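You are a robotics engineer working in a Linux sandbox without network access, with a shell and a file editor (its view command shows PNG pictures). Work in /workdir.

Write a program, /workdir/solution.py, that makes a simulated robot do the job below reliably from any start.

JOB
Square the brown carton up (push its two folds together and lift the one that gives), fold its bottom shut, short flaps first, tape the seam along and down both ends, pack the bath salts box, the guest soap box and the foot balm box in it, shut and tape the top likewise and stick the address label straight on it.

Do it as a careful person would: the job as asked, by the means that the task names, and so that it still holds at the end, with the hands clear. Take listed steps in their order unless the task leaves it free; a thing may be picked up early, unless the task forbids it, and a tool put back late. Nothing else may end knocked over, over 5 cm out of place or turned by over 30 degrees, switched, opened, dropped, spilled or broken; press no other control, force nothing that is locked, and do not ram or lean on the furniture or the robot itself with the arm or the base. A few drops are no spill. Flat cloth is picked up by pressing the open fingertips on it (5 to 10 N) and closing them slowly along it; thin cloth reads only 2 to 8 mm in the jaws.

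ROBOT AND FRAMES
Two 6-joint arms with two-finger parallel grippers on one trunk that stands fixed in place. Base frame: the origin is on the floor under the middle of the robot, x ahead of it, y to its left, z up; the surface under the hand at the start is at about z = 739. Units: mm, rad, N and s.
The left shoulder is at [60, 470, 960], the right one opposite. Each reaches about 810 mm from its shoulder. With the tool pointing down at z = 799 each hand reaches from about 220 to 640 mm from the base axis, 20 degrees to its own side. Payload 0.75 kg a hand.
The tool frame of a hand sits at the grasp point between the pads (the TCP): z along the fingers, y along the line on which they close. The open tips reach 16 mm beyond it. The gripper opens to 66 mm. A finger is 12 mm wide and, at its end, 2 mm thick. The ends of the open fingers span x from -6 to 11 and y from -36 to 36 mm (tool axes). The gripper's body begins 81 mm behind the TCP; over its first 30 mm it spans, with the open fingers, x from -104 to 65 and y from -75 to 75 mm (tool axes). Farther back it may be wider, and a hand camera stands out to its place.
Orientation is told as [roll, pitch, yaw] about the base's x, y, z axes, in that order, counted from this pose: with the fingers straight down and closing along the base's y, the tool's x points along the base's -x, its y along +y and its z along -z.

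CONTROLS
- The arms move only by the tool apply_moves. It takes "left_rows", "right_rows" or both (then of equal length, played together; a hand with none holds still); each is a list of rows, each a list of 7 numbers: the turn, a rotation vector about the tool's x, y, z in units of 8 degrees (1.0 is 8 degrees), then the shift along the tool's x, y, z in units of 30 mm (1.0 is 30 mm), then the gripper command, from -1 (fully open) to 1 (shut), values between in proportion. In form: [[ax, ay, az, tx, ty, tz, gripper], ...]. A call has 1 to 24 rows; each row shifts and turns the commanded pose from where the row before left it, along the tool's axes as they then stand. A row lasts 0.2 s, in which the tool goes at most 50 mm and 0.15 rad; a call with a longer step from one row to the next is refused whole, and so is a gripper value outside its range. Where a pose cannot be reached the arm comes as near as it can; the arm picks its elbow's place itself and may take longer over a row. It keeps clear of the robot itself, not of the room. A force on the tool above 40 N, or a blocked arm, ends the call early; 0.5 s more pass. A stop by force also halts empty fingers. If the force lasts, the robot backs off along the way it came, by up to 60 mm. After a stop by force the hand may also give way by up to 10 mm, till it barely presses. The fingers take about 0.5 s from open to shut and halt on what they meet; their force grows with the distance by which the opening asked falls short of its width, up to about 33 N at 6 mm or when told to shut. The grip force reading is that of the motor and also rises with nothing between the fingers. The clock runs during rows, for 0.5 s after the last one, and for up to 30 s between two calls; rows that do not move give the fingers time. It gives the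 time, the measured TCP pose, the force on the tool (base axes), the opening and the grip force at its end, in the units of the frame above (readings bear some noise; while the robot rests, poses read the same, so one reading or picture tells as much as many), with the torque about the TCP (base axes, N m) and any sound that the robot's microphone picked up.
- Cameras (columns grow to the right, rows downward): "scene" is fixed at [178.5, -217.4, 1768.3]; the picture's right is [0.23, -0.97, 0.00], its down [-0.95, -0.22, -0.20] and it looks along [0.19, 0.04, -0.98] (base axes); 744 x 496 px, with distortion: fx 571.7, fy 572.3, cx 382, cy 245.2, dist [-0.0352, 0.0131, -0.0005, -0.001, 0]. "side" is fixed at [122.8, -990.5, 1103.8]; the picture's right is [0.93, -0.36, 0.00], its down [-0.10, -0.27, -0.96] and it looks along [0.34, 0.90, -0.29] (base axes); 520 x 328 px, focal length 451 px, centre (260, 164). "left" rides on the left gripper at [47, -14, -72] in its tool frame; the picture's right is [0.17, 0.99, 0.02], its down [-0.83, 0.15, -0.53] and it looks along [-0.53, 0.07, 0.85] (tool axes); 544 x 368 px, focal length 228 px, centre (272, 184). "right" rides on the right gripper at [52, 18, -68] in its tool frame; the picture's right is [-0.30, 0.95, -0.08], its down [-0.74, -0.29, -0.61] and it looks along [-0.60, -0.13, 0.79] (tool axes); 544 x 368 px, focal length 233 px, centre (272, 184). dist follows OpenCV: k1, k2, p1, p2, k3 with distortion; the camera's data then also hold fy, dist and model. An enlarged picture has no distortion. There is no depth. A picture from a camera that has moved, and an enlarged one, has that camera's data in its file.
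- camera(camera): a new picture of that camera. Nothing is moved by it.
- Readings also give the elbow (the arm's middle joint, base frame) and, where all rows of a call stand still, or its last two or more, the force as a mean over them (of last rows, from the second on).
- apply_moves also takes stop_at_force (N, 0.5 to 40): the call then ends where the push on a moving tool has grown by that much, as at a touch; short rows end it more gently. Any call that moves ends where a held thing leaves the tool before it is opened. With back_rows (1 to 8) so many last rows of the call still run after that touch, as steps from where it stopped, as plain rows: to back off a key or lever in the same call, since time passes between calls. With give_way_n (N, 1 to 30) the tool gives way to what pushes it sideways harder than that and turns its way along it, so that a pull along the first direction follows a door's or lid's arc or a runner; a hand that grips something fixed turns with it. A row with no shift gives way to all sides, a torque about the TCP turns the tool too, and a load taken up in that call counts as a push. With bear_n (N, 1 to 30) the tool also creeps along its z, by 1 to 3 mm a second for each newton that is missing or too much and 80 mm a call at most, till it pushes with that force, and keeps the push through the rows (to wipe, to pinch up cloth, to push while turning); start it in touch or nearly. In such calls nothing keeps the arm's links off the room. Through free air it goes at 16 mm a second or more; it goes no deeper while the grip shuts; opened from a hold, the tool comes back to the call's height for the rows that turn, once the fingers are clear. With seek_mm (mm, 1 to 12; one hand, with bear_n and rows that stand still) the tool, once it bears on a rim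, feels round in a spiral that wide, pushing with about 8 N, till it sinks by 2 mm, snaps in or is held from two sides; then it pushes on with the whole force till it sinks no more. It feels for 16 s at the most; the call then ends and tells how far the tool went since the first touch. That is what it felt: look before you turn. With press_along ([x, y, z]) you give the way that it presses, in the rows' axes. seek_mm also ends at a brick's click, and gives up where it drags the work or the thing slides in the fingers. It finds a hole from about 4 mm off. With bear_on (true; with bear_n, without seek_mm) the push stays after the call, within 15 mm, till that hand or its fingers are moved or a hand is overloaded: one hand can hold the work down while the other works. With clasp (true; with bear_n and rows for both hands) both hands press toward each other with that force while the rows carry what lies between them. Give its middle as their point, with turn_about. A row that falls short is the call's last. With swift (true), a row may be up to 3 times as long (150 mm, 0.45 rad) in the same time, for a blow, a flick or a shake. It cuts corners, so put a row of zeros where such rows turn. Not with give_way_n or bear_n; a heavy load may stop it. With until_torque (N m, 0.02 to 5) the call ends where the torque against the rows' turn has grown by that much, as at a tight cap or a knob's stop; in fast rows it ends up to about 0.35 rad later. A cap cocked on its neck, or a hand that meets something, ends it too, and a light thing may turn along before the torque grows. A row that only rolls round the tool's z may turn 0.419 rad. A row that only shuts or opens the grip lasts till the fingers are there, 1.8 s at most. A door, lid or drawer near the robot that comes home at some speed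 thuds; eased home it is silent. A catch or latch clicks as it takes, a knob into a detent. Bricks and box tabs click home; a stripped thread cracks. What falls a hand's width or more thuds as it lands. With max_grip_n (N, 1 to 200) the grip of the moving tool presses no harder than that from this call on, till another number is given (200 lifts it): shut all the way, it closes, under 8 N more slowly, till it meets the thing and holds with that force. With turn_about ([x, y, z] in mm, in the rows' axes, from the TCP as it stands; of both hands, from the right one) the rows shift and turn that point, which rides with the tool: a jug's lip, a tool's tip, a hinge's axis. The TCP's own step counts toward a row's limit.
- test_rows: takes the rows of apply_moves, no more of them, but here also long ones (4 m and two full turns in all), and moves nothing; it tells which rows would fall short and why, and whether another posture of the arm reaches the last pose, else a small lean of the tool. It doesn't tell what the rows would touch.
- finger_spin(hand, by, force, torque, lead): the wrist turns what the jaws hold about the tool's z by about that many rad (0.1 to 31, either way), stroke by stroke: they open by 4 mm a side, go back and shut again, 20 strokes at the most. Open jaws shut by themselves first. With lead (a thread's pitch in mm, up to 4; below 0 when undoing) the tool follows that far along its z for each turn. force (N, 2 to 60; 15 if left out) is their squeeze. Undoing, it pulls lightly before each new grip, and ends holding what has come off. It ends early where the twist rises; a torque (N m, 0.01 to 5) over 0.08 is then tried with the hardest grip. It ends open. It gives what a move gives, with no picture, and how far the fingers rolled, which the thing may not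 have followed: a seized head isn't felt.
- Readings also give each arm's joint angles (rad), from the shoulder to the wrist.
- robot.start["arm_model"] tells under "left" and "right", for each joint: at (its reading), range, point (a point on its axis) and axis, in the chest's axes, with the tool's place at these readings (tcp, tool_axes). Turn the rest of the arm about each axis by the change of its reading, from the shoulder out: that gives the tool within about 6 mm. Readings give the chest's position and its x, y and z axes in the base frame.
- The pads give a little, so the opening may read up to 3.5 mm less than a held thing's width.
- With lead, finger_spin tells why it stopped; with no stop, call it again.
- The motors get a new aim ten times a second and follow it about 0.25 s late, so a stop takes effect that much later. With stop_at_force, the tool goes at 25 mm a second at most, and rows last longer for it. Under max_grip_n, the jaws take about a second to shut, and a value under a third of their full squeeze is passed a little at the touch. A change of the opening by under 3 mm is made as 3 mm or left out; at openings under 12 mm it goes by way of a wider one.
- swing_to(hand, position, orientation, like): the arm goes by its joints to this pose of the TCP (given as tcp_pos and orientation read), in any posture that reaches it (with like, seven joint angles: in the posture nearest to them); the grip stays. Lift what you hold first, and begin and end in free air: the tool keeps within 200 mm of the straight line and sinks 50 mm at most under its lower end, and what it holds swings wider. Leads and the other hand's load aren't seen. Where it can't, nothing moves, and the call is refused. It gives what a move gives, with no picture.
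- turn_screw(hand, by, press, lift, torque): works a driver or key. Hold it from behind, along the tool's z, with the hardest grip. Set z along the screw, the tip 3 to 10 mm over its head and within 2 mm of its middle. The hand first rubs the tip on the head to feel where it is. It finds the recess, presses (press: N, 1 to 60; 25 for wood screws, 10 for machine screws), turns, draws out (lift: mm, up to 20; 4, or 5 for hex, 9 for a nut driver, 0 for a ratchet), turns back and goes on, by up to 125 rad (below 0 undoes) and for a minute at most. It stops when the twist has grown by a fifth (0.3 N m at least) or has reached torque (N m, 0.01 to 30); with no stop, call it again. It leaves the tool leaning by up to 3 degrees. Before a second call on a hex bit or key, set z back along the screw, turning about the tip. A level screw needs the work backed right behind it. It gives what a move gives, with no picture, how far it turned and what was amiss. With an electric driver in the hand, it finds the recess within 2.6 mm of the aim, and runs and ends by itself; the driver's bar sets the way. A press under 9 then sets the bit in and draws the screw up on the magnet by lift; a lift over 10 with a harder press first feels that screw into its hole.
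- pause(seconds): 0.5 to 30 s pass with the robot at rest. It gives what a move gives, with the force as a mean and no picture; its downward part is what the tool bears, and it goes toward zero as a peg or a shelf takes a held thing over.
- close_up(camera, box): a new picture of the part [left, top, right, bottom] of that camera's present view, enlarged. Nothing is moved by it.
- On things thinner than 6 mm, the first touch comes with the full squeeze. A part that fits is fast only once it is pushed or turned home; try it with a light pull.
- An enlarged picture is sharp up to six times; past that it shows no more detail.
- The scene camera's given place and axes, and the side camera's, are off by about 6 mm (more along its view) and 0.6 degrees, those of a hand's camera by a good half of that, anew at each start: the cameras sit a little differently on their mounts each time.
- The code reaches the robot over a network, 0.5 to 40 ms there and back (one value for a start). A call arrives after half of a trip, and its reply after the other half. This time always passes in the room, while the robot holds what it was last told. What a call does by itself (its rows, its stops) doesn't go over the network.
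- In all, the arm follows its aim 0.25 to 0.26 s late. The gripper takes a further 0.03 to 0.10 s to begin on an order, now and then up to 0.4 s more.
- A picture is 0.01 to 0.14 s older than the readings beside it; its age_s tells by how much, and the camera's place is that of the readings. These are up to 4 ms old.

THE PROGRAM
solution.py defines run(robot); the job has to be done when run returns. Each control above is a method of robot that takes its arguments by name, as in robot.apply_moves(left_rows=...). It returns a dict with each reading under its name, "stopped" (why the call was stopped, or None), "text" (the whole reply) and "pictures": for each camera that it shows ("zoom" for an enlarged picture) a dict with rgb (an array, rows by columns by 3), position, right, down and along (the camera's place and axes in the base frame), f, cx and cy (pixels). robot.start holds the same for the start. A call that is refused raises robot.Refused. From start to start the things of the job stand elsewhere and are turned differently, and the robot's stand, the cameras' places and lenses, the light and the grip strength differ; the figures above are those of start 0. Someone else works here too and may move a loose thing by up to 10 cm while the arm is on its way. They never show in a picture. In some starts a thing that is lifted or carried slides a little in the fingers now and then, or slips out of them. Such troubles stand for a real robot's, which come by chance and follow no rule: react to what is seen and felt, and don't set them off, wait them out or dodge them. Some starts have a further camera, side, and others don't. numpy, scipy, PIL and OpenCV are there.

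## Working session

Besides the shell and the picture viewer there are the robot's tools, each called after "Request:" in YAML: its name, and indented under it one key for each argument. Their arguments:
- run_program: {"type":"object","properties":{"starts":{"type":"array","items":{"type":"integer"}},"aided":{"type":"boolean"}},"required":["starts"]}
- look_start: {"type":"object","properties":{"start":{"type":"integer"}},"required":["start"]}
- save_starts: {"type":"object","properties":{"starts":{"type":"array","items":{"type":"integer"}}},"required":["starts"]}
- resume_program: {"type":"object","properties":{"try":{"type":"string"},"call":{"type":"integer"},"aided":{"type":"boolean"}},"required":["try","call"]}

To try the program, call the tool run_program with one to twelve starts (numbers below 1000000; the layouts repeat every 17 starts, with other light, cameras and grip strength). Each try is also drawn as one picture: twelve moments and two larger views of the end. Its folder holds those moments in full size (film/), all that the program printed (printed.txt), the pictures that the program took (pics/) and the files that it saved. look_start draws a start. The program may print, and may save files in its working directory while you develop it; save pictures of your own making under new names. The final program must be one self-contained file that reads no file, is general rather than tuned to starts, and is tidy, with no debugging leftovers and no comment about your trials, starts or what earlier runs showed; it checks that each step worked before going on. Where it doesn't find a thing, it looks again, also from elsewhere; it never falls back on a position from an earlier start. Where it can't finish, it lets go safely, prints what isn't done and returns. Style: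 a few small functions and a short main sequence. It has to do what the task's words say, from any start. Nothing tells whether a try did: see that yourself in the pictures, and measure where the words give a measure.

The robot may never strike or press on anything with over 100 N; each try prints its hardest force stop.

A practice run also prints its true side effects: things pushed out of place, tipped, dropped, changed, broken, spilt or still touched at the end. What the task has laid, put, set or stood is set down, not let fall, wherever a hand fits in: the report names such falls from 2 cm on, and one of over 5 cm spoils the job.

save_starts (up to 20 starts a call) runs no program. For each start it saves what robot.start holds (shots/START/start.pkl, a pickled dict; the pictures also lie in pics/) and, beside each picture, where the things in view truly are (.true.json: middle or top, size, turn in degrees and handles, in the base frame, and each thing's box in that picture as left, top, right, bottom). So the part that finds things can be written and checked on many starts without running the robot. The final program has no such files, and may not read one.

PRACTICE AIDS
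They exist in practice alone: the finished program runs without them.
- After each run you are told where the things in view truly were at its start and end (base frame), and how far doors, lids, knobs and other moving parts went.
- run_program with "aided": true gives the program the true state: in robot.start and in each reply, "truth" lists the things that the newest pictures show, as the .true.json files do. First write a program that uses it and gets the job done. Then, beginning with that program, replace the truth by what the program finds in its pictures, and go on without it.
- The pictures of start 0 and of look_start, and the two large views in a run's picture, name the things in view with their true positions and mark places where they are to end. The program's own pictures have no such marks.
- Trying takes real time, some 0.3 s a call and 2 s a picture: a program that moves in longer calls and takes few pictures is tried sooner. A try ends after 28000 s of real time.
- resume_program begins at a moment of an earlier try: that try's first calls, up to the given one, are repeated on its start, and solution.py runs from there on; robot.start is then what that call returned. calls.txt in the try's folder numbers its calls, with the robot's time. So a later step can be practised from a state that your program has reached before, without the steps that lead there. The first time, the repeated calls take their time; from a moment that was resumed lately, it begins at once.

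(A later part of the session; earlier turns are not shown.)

```bash
cd /workdir && cat src/c1_sight.py src/c2_carton.py src/c3_find.py src/d_calibrate.py
```

```text
# ---------------------------------------------------------------- pictures

TABLE = 738


class View:
    """A picture with its pinhole camera, its colours balanced on the green of the table."""

    def __init__(self, picture, gain=None):
        rgb, self.f = picture["rgb"], picture["f"]
        self.centre = np.array([picture["cx"], picture["cy"]]) - 0.5
        axes = np.column_stack([picture[k] for k in ("right", "down", "along")])
        self.pose = np.array(picture["position"], float), Rotation.from_matrix(axes).as_matrix()
        if "dist" in picture:
            K = np.array([[self.f, 0, self.centre[0]], [0, self.f, self.centre[1]], [0, 0, 1]])
            rgb = cv2.undistort(rgb, K * [1, picture["fy"] / self.f, 1], np.array(picture["dist"]), None, K)
        rgb = cv2.GaussianBlur(rgb.astype(np.float32), (0, 0), 0.8) / 255
        self.gain = self.balance(rgb) if gain is None else gain
        self.rgb = (rgb * self.gain).astype(np.float32)
        self.hue, self.vivid, self.bright = cv2.split(cv2.cvtColor(self.rgb, cv2.COLOR_RGB2HSV))

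    def pixels(self, points, pose=None):
        eye, axes = pose or self.pose
        d = (points - eye) @ axes
        return self.centre + self.f * d[..., :2] / np.maximum(d[..., 2:], 1)

    def points(self, pixels, height):
        """Where the rays through pixels meet a level plane."""
        d = (np.asarray(pixels) - self.centre) / self.f @ self.pose[1].T[:2] + self.pose[1][:, 2]
        return self.pose[0] + d * (height - self.pose[0][2]) / d[..., 2:]

    def mask(self, colour):
        hue, spread, least, most, bright = colour
        return ((np.abs(wrap(self.hue - hue)) <= spread) & (self.vivid >= least) & (self.vivid <= most)
                & (self.bright > bright))

    def balance(self, rgb):
        """The gains that give the table, the greenest large area before the robot, its usual colour."""
        ground = self.points(np.indices(rgb.shape[1::-1]).T, TABLE)
        rgb = rgb[(np.abs(ground[..., :2] - [480, -70]) < [160, 500]).all(-1)]
        rgb = rgb[rgb[:, 1] > 0.45 * np.percentile(rgb[:, 1], 85)]
        redness = rgb[:, 0] / rgb[:, 1]
        return np.array([0.41, 0.5, 0.46]) / np.median(rgb[np.abs(redness - np.percentile(redness, 12)) < 0.07], axis=0)


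def sample(image, pixels):
    uv = np.asarray(pixels, np.float32)
    values = cv2.remap(np.asarray(image, np.float32), uv.reshape(len(uv), -1, 2), None, cv2.INTER_LINEAR)
    return values.reshape(uv.shape[:-1] + image.shape[2:])


def depths(blocks, eye, points):
    """How far beyond each point its ray from the eye first meets a block."""
    if not blocks:
        return np.full(len(points), np.inf)
    c, R, h = (np.array(v) for v in zip(*blocks))
    start, way = np.einsum("bi,bij->bj", eye - c, R), np.einsum("pi,bij->pbj", points - eye, R) + 1e-9
    near, far = ((s * np.sign(way) * h - start) / way for s in (-1, 1))
    t = np.where((near.max(-1) < far.min(-1)) & (near.max(-1) > 0), near.max(-1), np.inf).min(-1)
    return (t - 1) * np.linalg.norm(points - eye, axis=1)


def rims(blocks, eye, step):
    """Points along the blocks' outlines: the block's number, then place, tangent and outward way in its axes."""
    rows = []
    for b, (c, R, h) in enumerate(blocks):
        e = R.T @ (eye - c)
        for i, j, k in (0, 1, 2), (1, 2, 0), (2, 0, 1):
            n = int(2 * h[i] / step)
            for sj, sk in (1, 1), (1, -1), (-1, 1), (-1, -1):
                if (sj * e[j] > h[j]) != (sk * e[k] > h[k]):
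                    along, out = np.eye(3)[i], sj * np.eye(3)[j] + sk * np.eye(3)[k]
                    rows += [np.r_[b, h * (out + along * ((2 * m + 1) / n - 1)), along, out] for m in range(n)]
    return np.array(rows)


def placed(blocks, number, local):
    c, R = (np.array(v)[number] for v in list(zip(*blocks))[:2])
    return c + np.einsum("pij,pj->pi", R, local)


def edges(view, pose, blocks, inside, reach, inner, step):
    """Seek a thing's edges across its expected outline, up to reach mm off it."""
    rim, eye = rims(blocks, pose[0], step), pose[0]
    number, local = rim[:, 0].astype(int), rim[:, 1:4]
    points = placed(blocks, number, local)
    out = np.cross(placed(blocks, number, local + rim[:, 4:7]) - points, points - eye)
    out *= (np.sign((out * (placed(blocks, number, local + rim[:, 7:]) - points)).sum(1)) / np.linalg.norm(out, axis=1))[:, None]
    behind = np.minimum(*(depths(blocks, eye, points + d * out) for d in (2, 7)))
    at = view.pixels(points, pose)
    keep = ((behind > (12 if inner else 1e6)) & (depths(view.hiding, eye, points) > 0)
            & (at > 3).all(1) & (at < np.array(view.hue.shape[::-1]) - 4).all(1) & ((points - eye) @ pose[1][:, 2] > 30))
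    if keep.sum() < 3:
        return None
    at, across, free = at[keep], view.pixels((points + out)[keep], pose) - at[keep], np.isinf(behind[keep])
    scale = np.linalg.norm(across, axis=1)
    across /= scale[:, None]
    half = int(reach * np.median(scale)) + 7
    line = at[:, None] + np.arange(-half, half + 1)[:, None] * across[:, None]
    tone = sum(np.log(sample(view.rgb, line + d * across[:, None, ::-1] * [1, -1]) + 0.05) for d in (-1.5, 0, 1.5)) / 3
    own, lit = sample(inside, line), sample(view.bright, line) > 0.02
    change = np.linalg.norm(np.exp(tone[:, 2:]) - np.exp(tone[:, :-2]), axis=2)
    before, here, after = change[:, 2:-4], change[:, 3:-3], change[:, 4:-2]
    good = ((here > before) & (here >= after) & (here > 0.015) & (own[:, :-8] + own[:, 1:-7] > 0.9) & lit[:, 8:]
            & ((own[:, 8:] + own[:, 7:-1] < 1.1) | ~free[:, None]))
    offset = np.arange(4 - half, half - 3) + 0.5 * (before - after) / np.minimum(before - 2 * here + after, -1e-9)
    best = np.argsort(-here * good, axis=1)[:, :3]
    found = np.take_along_axis(np.where(good, offset, 1e3), best, axis=1) + (at * across).sum(1)[:, None]
    return number[keep], local[keep], across / scale[:, None], found / scale[:, None]


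def misses(view, pose, blocks, match):
    """How many mm each point of an outline lies off the nearest edge that was seen for it."""
    number, local, across, found = match
    off = (view.pixels(placed(blocks, number, local), pose) * across).sum(1)[:, None] - found
    return np.take_along_axis(off, np.abs(off).argmin(1)[:, None], axis=1)[:, 0]


def softened(miss, scale):
    """A miss that counts ever less, the less likely it is to be the right edge."""
    return miss / np.hypot(miss, scale)


def fit(scenery, guess, doubt, reaches, inner=False, step=6, also=lambda x: []):
    """Adjust a model's numbers till its outline lies on the edges seen.

    scenery(numbers) lists (view, camera pose, blocks, mask of the thing's colour). Gives the numbers
    and, for each view, the share of the outline that was found."""
    x = guess = np.array(guess, float)
    for reach in reaches:
        matches = [edges(*sight, reach, inner, step) for sight in scenery(x)]

        def errors(y):
            return [np.zeros(0) if m is None else misses(*sight[:3], m) for sight, m in zip(scenery(y), matches)]

        def costs(y):
            return np.r_[softened(np.concatenate(errors(y)), reach / 2), (y - guess) / doubt, also(y)]

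        x = optimize.least_squares(costs, x, x_scale=doubt, ftol=1e-5, max_nfev=30).x
    return x, np.array([(np.abs(e) < 2).sum() / max(len(e), 20) for e in errors(x)])


class Eyes:
    """Takes pictures and knows how far the cameras sit off their given places."""

    def __init__(self, arms):
        self.arms, self.whole = arms, None
        self.gain, self.mount = {}, {camera: np.zeros(6) for camera in HANDS + ("scene",)}

    def look(self, camera="scene", points=None):
        """A picture; from the scene camera, the part of it that holds the points."""
        arms = self.arms
        if points is None:
            picture = arms.call("camera", camera=camera)["pictures"][camera]
        else:
            at, size = self.whole.pixels(points), np.array(self.whole.hue.shape[::-1])
            low = np.clip(at.min(0), 0, size - 60)
            box = np.r_[low, np.clip(at.max(0), low + 60, size)]
            picture = arms.call("close_up", camera=camera, box=[int(v) for v in box])["pictures"]["zoom"]
        view = View(picture, self.gain.get(camera))
        view.camera, view.given, self.gain[camera] = camera, view.pose, view.gain
        if camera in HANDS:
            view.joints, view.tool = arms.joints(camera) - arms.offsets[camera], arms.reading(camera)
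        view.hiding = [b for h in HANDS for b in hand_blocks(h, arms.pose(h), arms.width(h))[:8 if h == camera else None]]
        view.pose = corrected(view, self.mount[camera], arms.offsets.get(camera))
        if camera == "scene" and points is None:
            self.whole = view
        return view

    def around(self, point, radius):
        return self.look("scene", point + radius * np.array([heading(a) for a in range(0, 360, 30)]))


def corrected(view, mount, offsets):
    eye, axes = view.given
    pose = eye + axes @ mount[:3], axes @ turn(mount[3:], 1)
    return nudged(view.camera, pose, view.joints, offsets) if view.camera in HANDS else pose


# ---------------------------------------------------------------- the carton

LONG, WIDE, CARD, FLAP = 220, 150, 3.6, 76.5
HALF_HEIGHT = 50.6, 46.7
BROWN = 38, 28, 0.16, 0.62, 0.12


class Carton(collections.namedtuple("Carton", "middle axes corner flaps", defaults=[90, (0,) * 8])):
    """The axes run along the front wall, to the back and toward the first four flaps.
    Walls and flaps go in the order front, right, back, left."""

    @property
    def yaw(self):
        return bearing(self.axes[:, 0])

    def at(self, *place):
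        return self.middle + self.axes @ place

    def blocks(self):
        blocks, side = [], about_z(self.corner) @ X
        for i, (along, at) in enumerate(((X, -side * WIDE), (side, X * LONG), (-X, side * WIDE), (-side, -X * LONG))):
            R = self.axes @ np.array([[along[0], -along[1], 0], [along[1], along[0], 0], Z])
            c = self.at(*at / 2) - R[:, 1] * CARD / 2
            half, height = (LONG, WIDE)[i % 2] / 2, HALF_HEIGHT[i % 2]
            blocks.append((c, R, np.array([half, CARD / 2, height])))
            for end, angle in (1, self.flaps[i]), (-1, self.flaps[i + 4]):
                F = R @ np.array([X, [0, cos(angle), end * sin(angle)], [0, -end * sin(angle), cos(angle)]])
                blocks.append((c + end * (height * R[:, 2] + FLAP / 2 * F[:, 2]), F,
                               np.array([half - CARD, CARD / 2, FLAP / 2])))
        return blocks


def lying(x, y, table, yaw, corner=2):
    """The carton on its front wall, whose middle is at x, y."""
    ex = heading(yaw)
    middle = np.array([x, y, table + CARD]) + WIDE / 2 * (cos(corner) * ex + sin(corner) * Z)
    return Carton(middle, np.column_stack([ex, Z, np.cross(ex, Z)]), corner)


# ---------------------------------------------------------------- finding the things

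def patches(view, mask, height, smooth=3):
    """The patches of a mask as rectangles on a level plane, the largest first: middle, length, width, yaw, fill."""
    mask = cv2.morphologyEx(mask.astype(np.uint8), cv2.MORPH_OPEN, np.ones((smooth, smooth)))
    found = []
    for contour in cv2.findContours(mask, cv2.RETR_EXTERNAL, cv2.CHAIN_APPROX_SIMPLE)[0]:
        ground = view.points(contour[:, 0], height)[:, :2].astype(np.float32)
        middle, (a, b), yaw = cv2.minAreaRect(ground)
        if a * b > 150 and 150 < middle[0] < 1000 and abs(middle[1]) < 900:
            found.append((np.r_[middle, height], max(a, b), min(a, b), yaw + 90 * (b > a), cv2.contourArea(ground) / (a * b)))
    return sorted(found, key=lambda p: -p[1] * p[2] * p[4])


def flat_mask(view):
    return view.mask(BROWN[:4] + (0.33,))


def find_flat(view, table):
    """x, y and yaw of the flat carton's lower long wall."""
    for middle, length, width, yaw, fill in patches(view, flat_mask(view), table + 8, 5):
        if abs(length - 370) < 30 and abs(width - 252) < 30 and fill > 0.6:
            def slot(a):
                return sample(view.bright, view.pixels(middle + np.mgrid[-42:-29, -110:111:44, :1].T[0, [0, 5]] @ about_z(a).T)).min(1).sum()
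            yaw = wrap(min(yaw, yaw + 180, key=slot))
            x, seen = fit(lambda x: [(view, view.pose, lying(*x[:2], table, x[2]).blocks(), flat_mask(view))],
                          np.r_[(middle - 75 * heading(yaw))[:2], yaw], [20, 20, 5], (12, 6))
            return x


BOXES = {"guest soap": ((66, 26, 0.25, 1, 0.25), (80, 52, 30)),
         "bath salts": ((268, 35, 0.22, 1, 0.1), (110, 52, 40)),
         "foot balm": ((181, 22, 0.32, 1, 0.2), (75, 40, 36))}
RED, AMBER, WHITE, GREEN = (0, 17, 0.5, 1, 0.12), (35, 16, 0.6, 1, 0.12), (0, 180, 0, 0.2, 0), (150, 35, 0.09, 0.36, 0.2)


def filled(view, mask, gap_mm):
    """A mask with the gaps up to some width and the holes in it closed."""
    size = int(gap_mm * view.f / (view.pose[0][2] - TABLE)) | 1
    return ndimage.binary_fill_holes(cv2.morphologyEx(mask.astype(np.uint8), cv2.MORPH_CLOSE,
                                                      cv2.getStructuringElement(cv2.MORPH_ELLIPSE, (size, size))))


def pale(view):
    """Where the picture shows white paper."""
    blue = view.rgb[..., 2]
    small = cv2.resize(blue, None, fx=1 / 8, fy=1 / 8, interpolation=cv2.INTER_AREA)
    size = min(int(25 * view.f / (view.pose[0][2] - TABLE)), 41)
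    return (view.vivid < 0.3) & (blue > 1.18 * cv2.resize(ndimage.percentile_filter(small, 55, size), blue.shape[::-1]))


def find_box(view, name, floor):
    """A box as a block whose x runs along its top: by the white field in its colour or, on another face, by that alone."""
    colour, size = BOXES[name]
    rated = []
    for middle, length, width, yaw, fill in patches(view, filled(view, pale(view), 6), floor + size[2], 5):
        if 0.74 < length / size[0] < 1.16 and 0.6 < width / size[1] < 1.2 and fill > 0.75:
            near = view.pixels(middle + np.mgrid[-1:1:41j, -1:1:41j, :1].T[0] * [length / 2 + 12, width / 2 + 12, 0] @ about_z(yaw).T)
            votes = {other: sample(view.mask(BOXES[other][0]), near).mean() for other in BOXES}
            rated.append((2 * votes[name] - sum(votes.values()), middle, yaw, size))
    for middle, length, width, yaw, fill in patches(view, filled(view, view.mask(colour) & (view.vivid > 0.4), 6), floor + 30, 5):
        for sides in np.array(size)[[[0, 1, 2], [0, 2, 1]]]:
            slant = np.abs(about_z(yaw).T @ unit(view.pose[0] - middle)) * sides[2]
            off = norm([length, width] - sides[:2] - slant[:2])
            rated.append((0.03 - off / 700 - (fill < 0.75), middle, yaw, sides))
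    vote, middle, yaw, sides = max(rated, key=lambda r: r[0], default=(0,) * 4)
    return (np.r_[middle[:2], floor + sides[2] / 2], about_z(yaw), np.array(sides) / 2) if vote > 0.01 else None


def hull(shape, pixels):
    return cv2.fillConvexPoly(np.zeros(shape, np.uint8), cv2.convexHull(pixels.astype(np.int32)), 1)


def refind_box(view, name, box, floor):
    """A box that stands about where it stood, with its true size; a part of its outline will do."""
    near = hull(view.hue.shape, view.pixels(corners([(*box[:2], box[2] + [16, 16, 2])])))
    coloured = cv2.morphologyEx(near * view.mask(BOXES[name][0]), cv2.MORPH_OPEN, np.ones((3, 3)))
    if not coloured.any():
        return None
    glare = near * (view.rgb[..., 0] > 0.95 * view.rgb[..., 1]) * (view.bright > 0.9 * np.median(view.bright[coloured > 0]))
    masks = [hull(near.shape, cv2.findNonZero(m)) for m in (coloured, near * ndimage.binary_propagation(coloured, mask=glare))]

    def model(x):
        return np.r_[x[:2], floor + x[3] * box[2][2] + x[4]], about_z(x[2]), x[3] * box[2]

    x, seen = max((fit(lambda x: [(view, view.pose, [model(x)], mask)], [*box[0][:2], bearing(box[1][:, 0]), scale, 0],
                       [8, 8, 8, 0.05, 3], (16, 7, 3), step=3) for mask in masks for scale in (0.95, 1.05)), key=lambda r: r[1][0])
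    refind_box.dbg = x, seen, model(x), masks[1]  # DEV
    return model([*x[:4], 0]) if seen[0] > 0.55 else None


def disc(pose, middle, radius, low, high, count):
    return [block(pose[0] + pose[1] @ middle, pose[1] @ about_z(180 * i / count),
                  *(np.array([radius, radius * np.tan(np.pi / 2 / count), 0]) * s + z * Z for s, z in ((-1, low), (1, high))))
            for i in range(count)]


ROLL, ROLLER = np.array([38, 9, 0]), np.array([142, -51, 0])


def gun_blocks(pose):
    return ([block(*pose, [-153, -29, -14], [-26, -6, 14]), block(*pose, [80, -63, -29], [154, -5, 29])]
            + disc(pose, ROLL, 53, -29, 29, 4))


def refind_gun(view, gun):
    """The tape gun that lies about where it lay, by its red handle and hub."""
    def pose(x):
        return np.r_[x[:2], gun[0][2]], about_z(x[2])

    mask = view.mask(RED)
    x, seen = fit(lambda x: [(view, view.pose, gun_blocks(pose(x))[:1] + disc(pose(x), ROLL, 37, 23, 25, 9), mask)],
                  [*gun[0][:2], bearing(gun[1][:, 0])], [20, 20, 10], (12, 5), step=4)
    refind_gun.dbg = x, seen  # DEV
    return pose(x) if seen[0] > 0.45 else None


def find_gun(view, table):
    """The pose of the tape gun as it lies on its side: x runs from the handle to the roller."""
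    mask = view.mask(RED)
    hubs = [p for p in patches(view, mask, table + 53) if abs(p[1] - 74) < 14 and abs(p[2] - 74) < 20]
    handles = [p for p in patches(view, mask, table + 29) if 70 < p[1] < 160 and 18 < p[2] < 55]
    for hub, handle in itertools.product(hubs, handles):
        R = about_z(handle[3] + 180 * (heading(handle[3]) @ (hub[0] - handle[0]) < 0))
        if gun := refind_gun(view, (hub[0] - R @ ROLL - 24 * Z, R)):
            return gun


def label_block(pose):
    return block(*pose, [-57, -38, -0.2], [57, 38, 0.2])


def find_label(view, height):
    """The pose of the address label at a height: x runs along it, away from the robot."""
    mask = filled(view, pale(view), 5)
    for middle, length, width, yaw, fill in patches(view, mask, height, 5):
        if abs(length - 114) < 14 and abs(width - 76) < 12 and fill > 0.8:
            x, seen = fit(lambda x: [(view, view.pose, [label_block((np.r_[x[:2], height], about_z(x[2])))], mask)],
                          [*middle[:2], yaw], [10, 10, 5], (6, 3), step=3)
            return np.r_[x[:2], height], about_z(wrap(x[2], 180))


def find_leaflet(view, table):
    """The standing leaflet as blocks: its foot is the nearest long line with table before it and white behind."""
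    green, white, rated = view.mask(GREEN), view.mask(WHITE[:4] + (0.5,)) & ~view.mask(GREEN), []
    for yaw in range(-36, 37, 3):
        grid = np.mgrid[480:900:4, -900:500:10, table:table + 1].T[0] @ about_z(yaw).T
        before, behind = (sample(m, view.pixels(grid + d * heading(yaw))) for m, d in ((green, -8), (white, 8)))
        score = ndimage.uniform_filter1d(before * behind, 42, axis=0, mode="constant") - np.arange(grid.shape[1]) / 400
        rated.append((score.max(), grid.reshape(-1, 3)[score.argmax()], about_z(yaw)))
    score, *foot = max(rated, key=lambda r: r[0])
    return [block(*foot, [d, -215, 0], [193 - d, 215, 2.76 * (d + 32)]) for d in (0, 32, 64) if score > 0.2]


def find_table(view, table):
    """The table's front and left edges, each as its inward direction and its distance: lines with green behind them only."""
    green = view.mask(GREEN)
    bare = ~green & (view.bright > 0.03) & (view.vivid < 0.36)

    def edge(yaw, grid):
        before, behind, beyond = (sample(mask, view.pixels((grid.T[0] + [d, 0, table]) @ about_z(yaw).T))
                                  for mask, d in ((bare, -6), (green, 6), (green, -20)))
        score = (before * behind - beyond).mean(0)
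        return score.max(), yaw, grid[0, score.argmax(), 0, 0]

    front = max(edge(yaw, np.mgrid[120:420:3, -560:400:8, :1]) for yaw in range(-24, 25))
    return [(heading(yaw), distance) for _, yaw, distance in (front, edge(front[1] - 90, np.mgrid[-700:-200:3, 250:750:8, :1]))]


# ---------------------------------------------------------------- calibration

PARK = {"left": tips_at([300, 640, 1020], DOWN), "right": tips_at([290, -740, 1020], DOWN)}


def viewpoints(hand, camera, target, q, count=8):
    """Postures, as unlike as possible, in which a hand's camera looks at a point; each near the one before."""
    options = []
    for toward, tilt, roll, distance in itertools.product(range(0, 360, 45), (10, 45, 75), range(0, 360, 45), (280, 400, 540)):
        R = leaning(heading(toward), tilt, roll)
        gaze = R @ camera[1] @ unit([0, -0.25, 1])
        pose = target - distance * gaze - R @ camera[0], R
        if gaze[2] < -0.55 and pose[0][2] < 1150:
            option, room = best_posture(hand, [pose])
            span = corners(hand_blocks(hand, pose)[:12]) if room > 12 and abs(option[3]) < 100 else None
            if span is not None and span[:, 2].min() > 880 and 130 < span[:, 0].min() and span[:, 0].max() < 570:
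                options.append(option)
    chosen = [q]
    for _ in range(count):
        chosen.append(max(options, key=lambda o: min(norm((o - c) * [3, 3, 3, 1, 1, 0.7]) for c in chosen)))
    for i in range(1, count):
        chosen[i:] = sorted(chosen[i:], key=lambda o: norm(o - chosen[i - 1]))
    return chosen[1:]


def fingertip_gauge(views):
    """Makes a function that tells by how many pixels a camera's mount would misplace the open fingertips."""
    view, gauges = views[0], []
    dark = ndimage.binary_opening(np.max([v.bright for v in views], axis=0) < 0.45, iterations=1)
    labels = ndimage.label(dark[:230])[0]
    for side in 1, -1:
        tip, root, other = (view.tool[0] + np.array(p) * [1, side, 1] @ view.tool[1].T
                            for p in ([[-3, 33.5, 16], [9.4, 33.5, 16]], [0, 38, 0], [0, -38, 0]))
        near = np.argwhere(labels)[:, ::-1]
        finger = np.argwhere(labels == labels[tuple(near[np.argmin(((near - view.pixels(root)) ** 2).sum(1))][::-1])])
        ways = np.array([heading(bearing(view.pixels(other) - view.pixels(root)) + side * a)[:2] for a in (0, 30, 55)])
        gauges.append((tip, ways, (finger[:, ::-1] @ ways.T).max(0) + 0.7))
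    return lambda mount: np.concatenate([(view.pixels(tip, corrected(view, mount, 0)) @ ways.T).max(0) - seen
                                         for tip, ways, seen in gauges])


def calibrate(arms, eyes, views, flat):
    """Find the joints' offsets, the cameras' places and the table's height from views of the flat carton."""
    masks = [flat_mask(view) for view in views]
    parts = {"scene": slice(4, 10), "left": slice(10, 22), "right": slice(22, 34)}

    def scenery(x):
        blocks = lying(*x[:4]).blocks()
        return [(v, corrected(v, *np.split(x[parts[v.camera]], [6])), blocks, m) for v, m in zip(views, masks)]

    gauges = {h: fingertip_gauge([v for v in views if v.camera == h]) for h in HANDS}

    def fingertips(x):
        return 15 * softened(np.concatenate([gauges[h](x[parts[h]][:6]) for h in HANDS]), 15)

    hand = [3, 3, 4, 0.35, 0.35, 0.35, 1, 1, 1, 2, 2, 4]
    x, seen = fit(scenery, np.r_[flat[:2], TABLE, flat[2], np.zeros(30)], [30, 30, 10, 3, 5, 5, 10, 0.6, 0.6, 0.6] + 2 * hand,
                  (70, 35, 15, 6, 3), step=14, also=fingertips)
    if np.median(seen) < 0.6:
        raise Failed("the cameras do not agree on where the carton lies")
    for camera, part in parts.items():
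        eyes.mount[camera] = x[part][:6]
    for hand in HANDS:
        arms.offsets[hand] = x[parts[hand]][6:]
    return x[[0, 1, 3]], x[2]
```

```bash
cd /workdir && cat src/e_cell.py src/f_boxes.py src/g_square.py
```

```text
# ---------------------------------------------------------------- the robot at its table

LOOKOUTS = ("left", 400), ("left", 150), ("right", -200), ("right", -470), ("right", -700)


def best(options, margins, enough, what):
    """The first option whose margins (mm or degrees) are all enough, else the one with the widest."""
    widest, choice = -np.inf, None
    for option in options:
        least = np.inf
        for margin in margins(option):
            least = min(least, margin)
            if least <= widest:
                break
        if least > widest:
            widest, choice = least, option
        if widest >= enough:
            break
    if widest < -5:
        raise Failed(f"there is no room to {what}")
    return choice


class Cell(Arms):
    """The arms, their eyes and what has been seen."""

    def __init__(self, robot):
        super().__init__(robot)
        self.eyes, self.table, self.edges = Eyes(self), TABLE, None
        self.flat = self.carton = self.gun = self.gun_home = self.gun_hold = self.label = self.workplace = None
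        self.solids = {"trunk": TRUNK}

    def obstacles(self, *but):
        return [b for name, blocks in self.solids.items() if name not in but for b in blocks]

    def on_table(self, point):
        return min(inward @ point - distance for inward, distance in self.edges)

    def margins(self, hand, path, obstacles, width=66):
        """The room that a hand has on a path: in its joints, to the obstacles and over the table."""
        yield best_posture(hand, path)[1] + 5
        for pose in path:
            blocks = hand_blocks(hand, pose, width)
            yield min(gap(blocks, obstacles), min(c[2] - np.abs(R[2]) @ h for c, R, h in blocks[8:]) - self.table + 5)

    def park(self, *hands):
        if goals := {h: PARK[h] for h in hands or HANDS if norm(self.aim[h][0] - PARK[h][0]) > 1}:
            self.reach(**goals)

    def seek(self, what, finder, near, radius):
        """Look for a thing; failing that, again with the free arms out of the way, then with their cameras."""
        found, free = finder(self.eyes.around(near, radius)), [hand for hand in HANDS if not self.push[hand].any()]
        if found is None and free:
            self.park(*free)
            found = finder(self.eyes.around(near, radius + 120))
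        for hand, y in sorted(LOOKOUTS, key=lambda lookout: abs(lookout[1] - near[1])):
            if found is None and hand in free:
                self.reach(**{hand: tips_at([np.clip(near[0] - 130, 300, 420), y, 1040], DOWN)})
                found = finder(self.eyes.look(hand))
                self.park(hand)
        if found is None:
            raise Failed(f"the {what} is not to be seen")
        return found

    def see_box(self, name):
        near, radius = (self.solids[name][0][0], 200) if self.solids.get(name) else (np.array([450, 110, self.table]), 340)
        self.solids[name] = [self.seek(name + " box", lambda v: find_box(v, name, self.table), near, radius)]
        return self.solids[name][0]

    def see_gun(self):
        near, radius = (self.gun[0], 260) if self.solids.get("gun") else (np.array([520, -520, self.table]), 360)
        self.gun = self.seek("tape gun", lambda v: find_gun(v, self.table), near, radius)
        self.solids["gun"] = gun_blocks(self.gun)

    def holds(self, hand):
        return self.grip[hand] == 1 and self.width(hand) > 1

    def holds_gun(self):
        return self.holds("right") and self.solids.get("gun") == []

    def see_label(self, near, radius):
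        self.label = self.seek("address label", lambda v: find_label(v, self.table + 75), near, radius)
        self.solids["feeder"] = [block(*self.label, [-33, -60, -75], [85, 60, 0]), label_block(self.label)]


def survey(cell):
    """Calibrate arms and cameras on the flat carton, then find everything else."""
    cameras = {h: (R.T @ (eye - p), R.T @ axes) for h in HANDS
               for (p, R), (eye, axes) in [(cell.pose(h), View(cell.robot.start["pictures"][h], 1).pose)]}
    cell.park()
    whole = cell.eyes.look()
    flat = cell.seek("flat carton", lambda v: find_flat(v, TABLE), np.array([450, -230, TABLE]), 380)
    middle = lying(*flat[:2], TABLE, flat[2]).middle
    views = [cell.eyes.around(middle, 250)]
    for hand in HANDS:
        for q in viewpoints(hand, cameras[hand], middle, cell.joints(hand)):
            cell.reach(**{hand: forward(hand, q)}, height=980)
            views.append(cell.eyes.look(hand))
        cell.park(hand)
    cell.flat, cell.table = calibrate(cell, cell.eyes, views, flat)
    whole.pose = corrected(whole, cell.eyes.mount["scene"], None)
    cell.edges, cell.solids["leaflet"] = find_table(whole, cell.table), find_leaflet(whole, cell.table)
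    cell.see_gun()
    cell.gun_home = cell.gun
    cell.see_label(np.array([560, 120, cell.table]), 300)
    for name in BOXES:
        cell.see_box(name)


def let_go(cell):
    """Set down what the hands hold and take them out of the way."""
    cell.bear("left", 0)
    if cell.holds_gun():
        put_gun(cell, cell.gun)
    cell.push["right"] = 0 * Z
    for hand in filter(cell.holds, HANDS):
        cell.shift(**{hand: (cell.table + 10 - cell.tips(hand)[2]) * Z}, stop_at_force=12)
    cell.jaws(left=66, right=66)
    cell.shift(70 * Z, 70 * Z)
    cell.park()


def persistent(step):
    """Makes a step, which has to begin with a look at its things, start anew after a mishap."""
    def repeated(cell, *arguments):
        for _ in range(4):
            try:
                return step(cell, *arguments)
            except Mishap:
                cell.say("MISHAP", step.__name__, traceback.format_exc().split("\n")[-2], re.findall(r", in (\w+)", traceback.format_exc())[1:])  # DEV
                let_go(cell)
        return step(cell, *arguments)

    return repeated


# ---------------------------------------------------------------- moving the boxes

BOX_GRIP = 8


def box_grasp(box, tilt, roll, side):
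    """Fingers across a box, leaning along it by tilt. If they also lean sideways, they draw it out till they are upright."""
    middle, R, half = box
    tips, axes = middle + (half[2] - 20) * Z, leaning(R[:, 0], tilt, roll)
    return [tips_at(tips, turn(R[:, 0], side) @ axes), tips_at(tips - 60 * sin(side) * R[:, 1], axes)]


def carried(pose, old, new):
    """Where a pose gets to that rides along with a thing."""
    R = new[1] @ old[1].T
    return new[0] + R @ (pose[0] - old[0]), R @ pose[1]


def grasps(box):
    return [box_grasp(box, tilt, roll, side) for side in (0, 10, -10, 18, -18) for tilt in (0, 15, -15, 30, -30) for roll in (0, 180)]


def pick_box(cell, hand, name, plan):
    """Lift a box. plan(box) gives the hand's path, from the grasp and the pose to lift from on; the box as last seen and that path are returned."""
    for again in range(6):
        before, box = cell.solids[name], cell.see_box(name)
        grasp = plan(box)[0]
        cell.reach(**{hand: [shifted(grasp, 70 * Z), grasp], hand + "_width": 66}, height=980)
        box = refind_box(cell.eyes.look(hand), name, box, cell.table) or (again and norm(box[0] - before[0][0]) < 2 and box)
        if box:
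            path = plan(box)
            if norm(rotvec(path[0][1].T @ grasp[1])) > 20:
                cell.reach(**{hand: [shifted(path[0], 70 * Z), path[0]]}, height=900)
            cell.arrive(**{hand: shifted(path[0], 32 * Z)})
            cell.arrive(**{hand: path[0]}, speed=80)
            cell.jaws(force=BOX_GRIP, rest=5, **{hand: 0})
            cell.solids[name] = []
            cell.move(**{hand: [shifted(cell.leading(hand, path[1]), h * Z) for h in (0, 0, 0, 110)]})
            if cell.width(hand) > 1.5 * box[2][1]:
                return box, path
            cell.solids[name] = [box]
            cell.jaws(**{hand: 66})
        cell.park(hand)
    raise Failed(f"the {name} box could not be picked up")


def lower_box(cell, hand, pose):
    """Set a held box down where the hand has this pose, and let go."""
    cell.arrive(**{hand: shifted(pose, 14 * Z)}, within=3)
    for _ in range(3):
        height = cell.pose(hand)[0][2]
        cell.shift(**{hand: -min(height - pose[0][2] + 5, 16) * Z}, speed=40)
        if cell.pose(hand)[0][2] < pose[0][2] + 1 or height - cell.pose(hand)[0][2] < 1:
            break
    cell.jaws(**{hand: 66})


@persistent
def move_box(cell, name, spots, keep_clear, also=lambda spot: ()):
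    """Carry a box with the left hand to the best of some places (x, y, yaw)."""
    others, chosen = cell.obstacles(name), {}

    def plan(box):
        def place_margins(spot):
            yield min(map(cell.on_table, corners([spot])))
            yield gap([spot], others + keep_clear) - 15
            yield from also(spot)
            yield from cell.margins("left", [shifted(carried(grasp[1], drawn, spot), h * Z) for h in (110, 0)], others)

        grasp = best(grasps(box), lambda g: cell.margins("left", [shifted(g[0], 70 * Z), g[0], shifted(g[1], 110 * Z)], others), 7, f"grasp the {name} box")
        drawn = shifted(box, tips_of(grasp[1]) - tips_of(grasp[0]))
        chosen["spot"] = best(((np.array([x, y, box[0][2]]), about_z(yaw), box[2]) for x, y, yaw in spots),
                              place_margins, 12, f"put the {name} box")
        return grasp + [carried(grasp[1], drawn, chosen["spot"])]

    cell.park("right")
    place = pick_box(cell, "left", name, plan)[1][2]
    cell.reach([shifted(place, 110 * Z), place], height=900)
    lower_box(cell, "left", place)
    cell.shift(90 * Z)
    cell.solids[name] = [chosen["spot"]]


def clear_boxes(cell, needed):
    """Set aside the boxes that stand where room is needed."""
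    spots = sorted(itertools.product(range(260, 600, 20), range(120, 460, 20), range(0, 360, 45)),
                   key=lambda s: np.hypot(s[0] - 380, s[1] - 250))
    for name in sorted(BOXES, key=lambda name: -cell.solids[name][0][0][1]):
        for _ in range(3):
            if gap(cell.solids[name], needed) < 15:
                move_box(cell, name, spots, needed)


# ---------------------------------------------------------------- squaring the carton up

GYRATION = 150


def flat_block(frame, rim=0):
    return block(*frame, [-110 - rim, -127 - rim, 0], [260 + rim, 127 + rim, 14])


def flat_frame(cell, flat):
    return np.array([*flat[:2], cell.table]), about_z(flat[2])


def pin_pose(frame, axes, inward=0, height=0):
    """Left fingertips on the strip by which the lower near flap sticks out from under the upper one."""
    return tips_at(frame[0] + frame[1] @ [-32, inward - 125, height], frame[1] @ axes)


def pin_axes(cell, frame):
    """The room that the left hand has for that at best, and how it then leans."""
    def room(axes):
        pose = pin_pose(frame, axes)
        return min(gap(hand_blocks("left", pose, 0), TRUNK) - 12, *cell.margins("left", [pose], cell.obstacles(*BOXES), 0))

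    leans = (turn(X, a) @ turn(Y, -b) @ DOWN for a, b in ((28, 30), (28, 18), (28, 38), (38, 24)))
    return max(((room(axes), axes) for axes in leans), key=lambda r: r[0])


def fold_pose(frame, angle, out=0):
    """The right hand's lower finger under the fold that gives, as it rises on its arc."""
    dx, dz = (np.interp(angle, [0, 15, 56], v) for v in ([-14, -14, -8], [1.5, -10, -8]))
    place = np.array([LONG / 2 + WIDE * cos(angle) + dx + out, -15, WIDE * sin(angle) + dz]) + about_y(35) @ [-33, 0, 0]
    return tips_at(frame[0] + frame[1] @ place, frame[1] @ leaning(-X, 35, 90))


def squaring_room(cell, flat):
    """The room that it takes to slide the carton to a place and to open it there."""
    frame = flat_frame(cell, flat)
    return ([flat_block(flat_frame(cell, f), 8) for f in np.linspace(cell.flat, flat, 5)] + lying(*flat[:2], cell.table, flat[2], 50).blocks()
            + hand_blocks("left", pin_pose(frame, pin_axes(cell, frame)[1])) + hand_blocks("right", fold_pose(frame, 0, 28)))


def squaring_margins(cell, flat):
    """The room that both hands have at the flat carton."""
    frame, fixed = flat_frame(cell, flat), cell.obstacles("gun", *BOXES)
    yield cell.on_table(frame[0] + frame[1] @ [-25, -125, 0]) + 5
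    yield gap([flat_block(frame)], fixed) + 8
    hook = hook_pose(lying(*flat[:2], cell.table, flat[2], 20), 90, 60)
    yield min(gap(hand_blocks("right", hook), fixed) - 12, 3 * (bearing(outward("right", hook[0])) - flat[2] - 107))
    yield pin_axes(cell, frame)[0] - 4
    yield from cell.margins("right", [fold_pose(frame, 0, 28), fold_pose(frame, 50)], fixed)


def squaring_spot(cell):
    """The nearest place where both hands can get at the flat carton."""
    def margins(flat):
        yield from squaring_margins(cell, flat)
        yield gap([flat_block(flat_frame(cell, f)) for f in np.linspace(cell.flat, flat, 7)[1:]], cell.obstacles("gun", *BOXES)) + 12

    spots = sorted(map(np.array, itertools.product(range(390, 511, 10), range(-290, -40, 10), range(-130, -54, 5))),
                   key=lambda f: norm((f - cell.flat) * [1, 1, 4]))
    return best(spots, margins, 14, "open the carton")


def see_lying(cell, angles, flat):
    """Find the carton again as it lies on its front wall, opened by about one of some angles."""
    view = cell.eyes.around(lying(*flat[:2], cell.table, flat[2], 45).middle, 290)
    mask = view.mask(BROWN)
    x, seen = max((fit(lambda x: [(view, view.pose, lying(*x[:2], cell.table, *x[2:]).blocks(), mask)],
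                       [*flat, angle], [30, 30, 8, 20 if angle > 2 else 0.1], (30, 12, 5)) for angle in angles),
                  key=lambda result: result[1][0])
    if seen[0] < 0.5:
        return None
    cell.flat, cell.carton = x[:3], lying(*x[:2], cell.table, *x[2:])
    return cell.carton


def shove(cell, goal):
    """Push the flat carton at that place of its rim from which it gets nearest to a goal."""
    (origin, R), (target, T), options = flat_frame(cell, cell.flat), flat_frame(cell, goal), []
    wanted = R.T @ (target + 75 * T[:, 0] - origin) - 75 * X + GYRATION * np.radians(goal[2] - cell.flat[2]) * Z
    for inward, depth, width in (Y, 127, 185), (-Y, 127, 185), (X, 185, 127), (-X, 185, 127):
        for offset in np.linspace(-1, 1, 7) * (width - 30):
            motion = inward + offset / GYRATION * Z
            travel = min(wanted @ motion, 80)
            point = origin + R @ (75 * X - (depth + 7) * inward + offset * np.cross(inward, Z) + 10 * X * abs(inward[1]) + 4 * Z)
            options += [(wanted @ unit(motion), 66 * (offset == 0), [
                eased("right", tips_at(point + R @ inward * d + h * Z, leaning(R @ inward, tilt, roll)))
                for d, h in ((-12, 40), (-12, 0), (travel, 0), (travel - 12, 0), (travel - 12, 50))]) for tilt in (0, -24) for roll in (0, 180)]
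    options.sort(key=lambda option: -option[0])

    def margins(option):
        yield from cell.margins("right", option[2], cell.obstacles("trunk"), option[1])
        yield gap(hand_blocks("right", option[2][1], option[1]), TRUNK) - 16

    _, width, path = best((o for o in options if o[0] > 1), margins, 6, "slide the flat carton")
    cell.reach(right=path, right_width=width, height=900)
    cell.arrive(right=path[1])
    cell.move(right=[cell.leading("right", pose) for pose in path[2:]], speed=60)
    arm, push = tips_of(path[1]) - origin - 75 * R[:, 0], tips_of(path[3]) - tips_of(path[1])
    swivel = np.cross(arm, push)[2] / (GYRATION ** 2 + np.cross(arm, unit(push))[2] ** 2)
    middle = origin + 75 * R[:, 0] + push - swivel * np.cross(arm, unit(push))[2] * unit(push)
    yaw = cell.flat[2] + np.degrees(swivel)
    cell.say("shove", R.T @ arm, R.T @ push)  # DEV
    return np.r_[(middle - 75 * heading(yaw))[:2], yaw]


def slide_flat(cell):
    """Make room, and slide the flat carton to where it can be opened."""
    for _ in range(12):
        ready = min(squaring_margins(cell, cell.flat)) > 4
        goal = cell.flat if ready else squaring_spot(cell)
        needed = squaring_room(cell, goal) + working_room(cell.workplace)
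        clear_boxes(cell, needed)
        clear_gun(cell, needed)
        if ready:
            return
        expected = shove(cell, goal)
        if see_lying(cell, [2], expected) is None:
            cell.flat = cell.seek("flat carton", lambda v: find_flat(v, cell.table), flat_frame(cell, goal)[0], 380)
        cell.angles("shoved", goal, expected, cell.flat)  # DEV
    raise Failed("the flat carton would not slide")


def pin_ledge(cell, axes):
    """Press on the lower flap's edge; the height at which the fingertips come to rest tells whether they have hit it."""
    inward = -1.2
    for _ in range(6):
        before = cell.flat
        if see_lying(cell, [2], before) is None or norm(cell.flat - before) > 15:
            return False
        frame = flat_frame(cell, cell.flat)
        cell.move([pin_pose(frame, axes, inward, h) for h in (30, 14)], rest=1)
        cell.settle(pin_pose(frame, axes, inward), within=1.2, pressing=Z)
        cell.shift(-9 * Z, speed=30, rest=1)
        cell.bear("left", 8)
        height = cell.tips("left")[2] - cell.table
        cell.say("probe", inward, 10 * frame[1].T @ (cell.tips("left") - frame[0]), cell.flat)  # DEV
        if 1.9 < height < 6.5:
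            cell.bear("left", 16)
            return cell.shift(5 * frame[1][:, 1])
        inward += 3 if height < 4 else -2.5
        cell.bear("left", 0)
        cell.shift(45 * Z, speed=60)
    return False


def slip_under(cell, frame):
    """Feel for the table with the right hand's lower fingertip, and slide it under the fold just clear of the table."""
    begin = fold_pose(frame, 0, 28)
    cell.arrive(right=shifted(begin, 8 * Z), within=1)
    for _ in range(14):
        cell.shift(right=-1.2 * Z)
        if cell.now["right_force"][2] > 10:
            break
    floor = lead = (cell.pose("right")[0] - begin[0])[2]
    for out in 28, 22, 16, 10, 5, 0:
        for _ in range(4):
            cell.move(right=shifted(fold_pose(frame, 0, out), (lead + 1.8) * Z), speed=40)
            miss = floor + 1.8 - (cell.pose("right")[0] - begin[0])[2]
            cell.say("under", out, 10 * floor, 10 * miss, 10 * (lead - floor), frame[1].T @ cell.now["right_force"])  # DEV
            if abs(miss) < 0.8 or out < 12:
                break
            lead += 0.8 * miss


def lift_fold(cell):
    """Hold the carton on its left, push the right fold toward the left one and lift it."""
    for _ in range(8):
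        slide_flat(cell)
        frame = flat_frame(cell, cell.flat)
        begin, axes = fold_pose(frame, 0, 28), pin_axes(cell, frame)[1]
        cell.reach([pin_pose(frame, axes, 15, 50), pin_pose(frame, axes)], [shifted(begin, 70 * Z), begin, fold_pose(frame, 55)],
                   height=950, left_width=0, right_width=66)
        if pin_ledge(cell, axes):
            frame = flat_frame(cell, cell.flat)
            slip_under(cell, frame)
            cell.trace = lambda i: (10 * frame[1].T @ (cell.tips("left") - frame[0]), 10 * frame[1].T @ (cell.tips("right") - frame[0]) + 330 * about_y(35) @ X)  # DEV
            if cell.move(right=[fold_pose(frame, a) for a in (7, 15, 30, 45, 56)], speed=60, rest=30):
                cell.angles("held", 10 * frame[1].T @ (cell.tips("left") - frame[0]))  # DEV
                cell.move(right=[fold_pose(frame, a) for a in (45, 30, 22)], speed=50)
            cell.bear("left", 0)
            cell.move([pin_pose(frame, axes, *step) for step in ((-8, 6), (-14, 70))],
                      [fold_pose(frame, 22, 30), shifted(fold_pose(frame, 22, 50), 70 * Z)], speed=80)
        cell.park("left")
        if see_lying(cell, [2, 15, 30], cell.flat) is None:
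            cell.flat = cell.seek("flat carton", lambda v: find_flat(v, cell.table), frame[0], 380)
        elif cell.carton.corner > 12:
            return
    raise Failed("the carton would not open")


def hook_pose(tube, roll, out=0):
    """Open fingers that slope down over and under the upper near flap of the lying tube."""
    edge = tube.at(WIDE / 2 * cos(tube.corner) - 25, WIDE / 2 * sin(tube.corner), HALF_HEIGHT[0] + FLAP)
    R = leaning(-tube.axes[:, 2], 45)
    depth = min(60, (WIDE * sin(tube.corner) - 14) / cos(45))
    return tips_at(edge + R @ [-27, 0, depth - out], R @ turn(Z, roll))


def stand_up(cell, goal):
    """Take the tube by its upper near flap and bring it into a pose."""
    tube = cell.carton
    far_edge, tipping = tube.at(0, -WIDE / 2 * sin(tube.corner), -HALF_HEIGHT[0] - FLAP), turn(tube.axes[:, 0], -45)
    edge = tube.at(WIDE / 2 * cos(tube.corner) - 25, WIDE / 2 * sin(tube.corner) + CARD / 2, HALF_HEIGHT[0] + FLAP)
    raised = carried(tube, (far_edge, np.eye(3)), (far_edge, tipping))

    def path(roll):
        hook = hook_pose(tube, roll)
        pinch = far_edge + tipping @ (edge - far_edge) + hook[1][:, 2] * (hook[1][:, 2] @ (hook[0] - edge)), hook[1]
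        return [hook_pose(tube, roll, 60), hook, pinch] + [
            carried(pinch, raised, shifted(between(raised, goal, t), lift * Z)) for t, lift in ((0, 105), (0.5, 65), (1, 0))]

    way = best(map(path, (90, -90)), lambda p: cell.margins("right", p, cell.obstacles()), 20, "stand the carton up")
    cell.reach(right=[shifted(way[0], 80 * Z + 20 * X)] + way, right_width=66)
    cell.arrive(right=way[0])
    cell.move(right=cell.leading("right", way[1]), speed=80)
    cell.angles("hooked"); cell.show("right")  # DEV
    cell.arrive(right=way[2], speed=80)
    cell.jaws(right=0)
    cell.angles("pinched", cell.width("right"))  # DEV
    cell.arrive(right=way[3:], speed=120, within=3)
    cell.carton = goal


def push_square(cell):
    """Push the left fold on toward the right one, past square so that it stays square."""
    tube = cell.carton
    hinge = tube.at(WIDE / 2 * cos(tube.corner) - LONG / 2, WIDE / 2 * sin(tube.corner), 28)

    def push(angle, out=CARD):
        return tips_at(hinge + about_z(tube.yaw + angle) @ [-112, out, 0],
                       leaning(heading(tube.yaw + np.interp(angle, [20, 66, 160], [-10, 5, 30])), 80))

    path = [push(0, 10)] + [push(a) for a in np.linspace(tube.corner, 156, 9)]
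    cell.say(best_posture("left", path))  # DEV
    cell.reach([shifted(path[0], -70 * heading(tube.yaw - 10))] + path, left_width=0)
    cell.move(path, speed=90, rest=30)
    cell.angles("over"); cell.show()  # DEV
    cell.move([push(a) for a in (140, 120, 100, 80)] + [push(80, 60)], speed=70)


def set_down(cell):
    """Stand the squared tube, which hangs by its back flap, at the workplace."""
    goal, (p, R) = cell.workplace, cell.pose("right")
    axes = about_z(goal.yaw + 180 * (R[:, 1] @ goal.axes[:, 1] < 0)) @ DOWN
    pose = goal.at(-25, (WIDE + CARD) / 2, p[2] - cell.carton.middle[2]), axes
    cell.arrive(right=shifted(pose, 25 * Z), within=4, speed=100)
    cell.move(right=cell.leading("right", shifted(pose, 2 * Z)), speed=50)
    cell.angles("down"); cell.show("right")  # DEV
    cell.jaws(right=66)
    cell.move(right=eased("right", shifted(pose, 70 * Z)))
    cell.carton = goal


def square_up(cell):
    cell.workplace = find_workplace(cell, upright=False)
    lift_fold(cell)
    cell.angles("lifted", cell.flat, cell.carton.corner)  # DEV
    corner = cell.carton.corner
    back = np.array([445, -150, cell.table + 222])
    stand_up(cell, Carton(back - WIDE / 2 * heading(corner - 70), about_z(-70), corner))
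    cell.angles("hanging")  # DEV
    push_square(cell)
    cell.park("left")
    set_down(cell)
```

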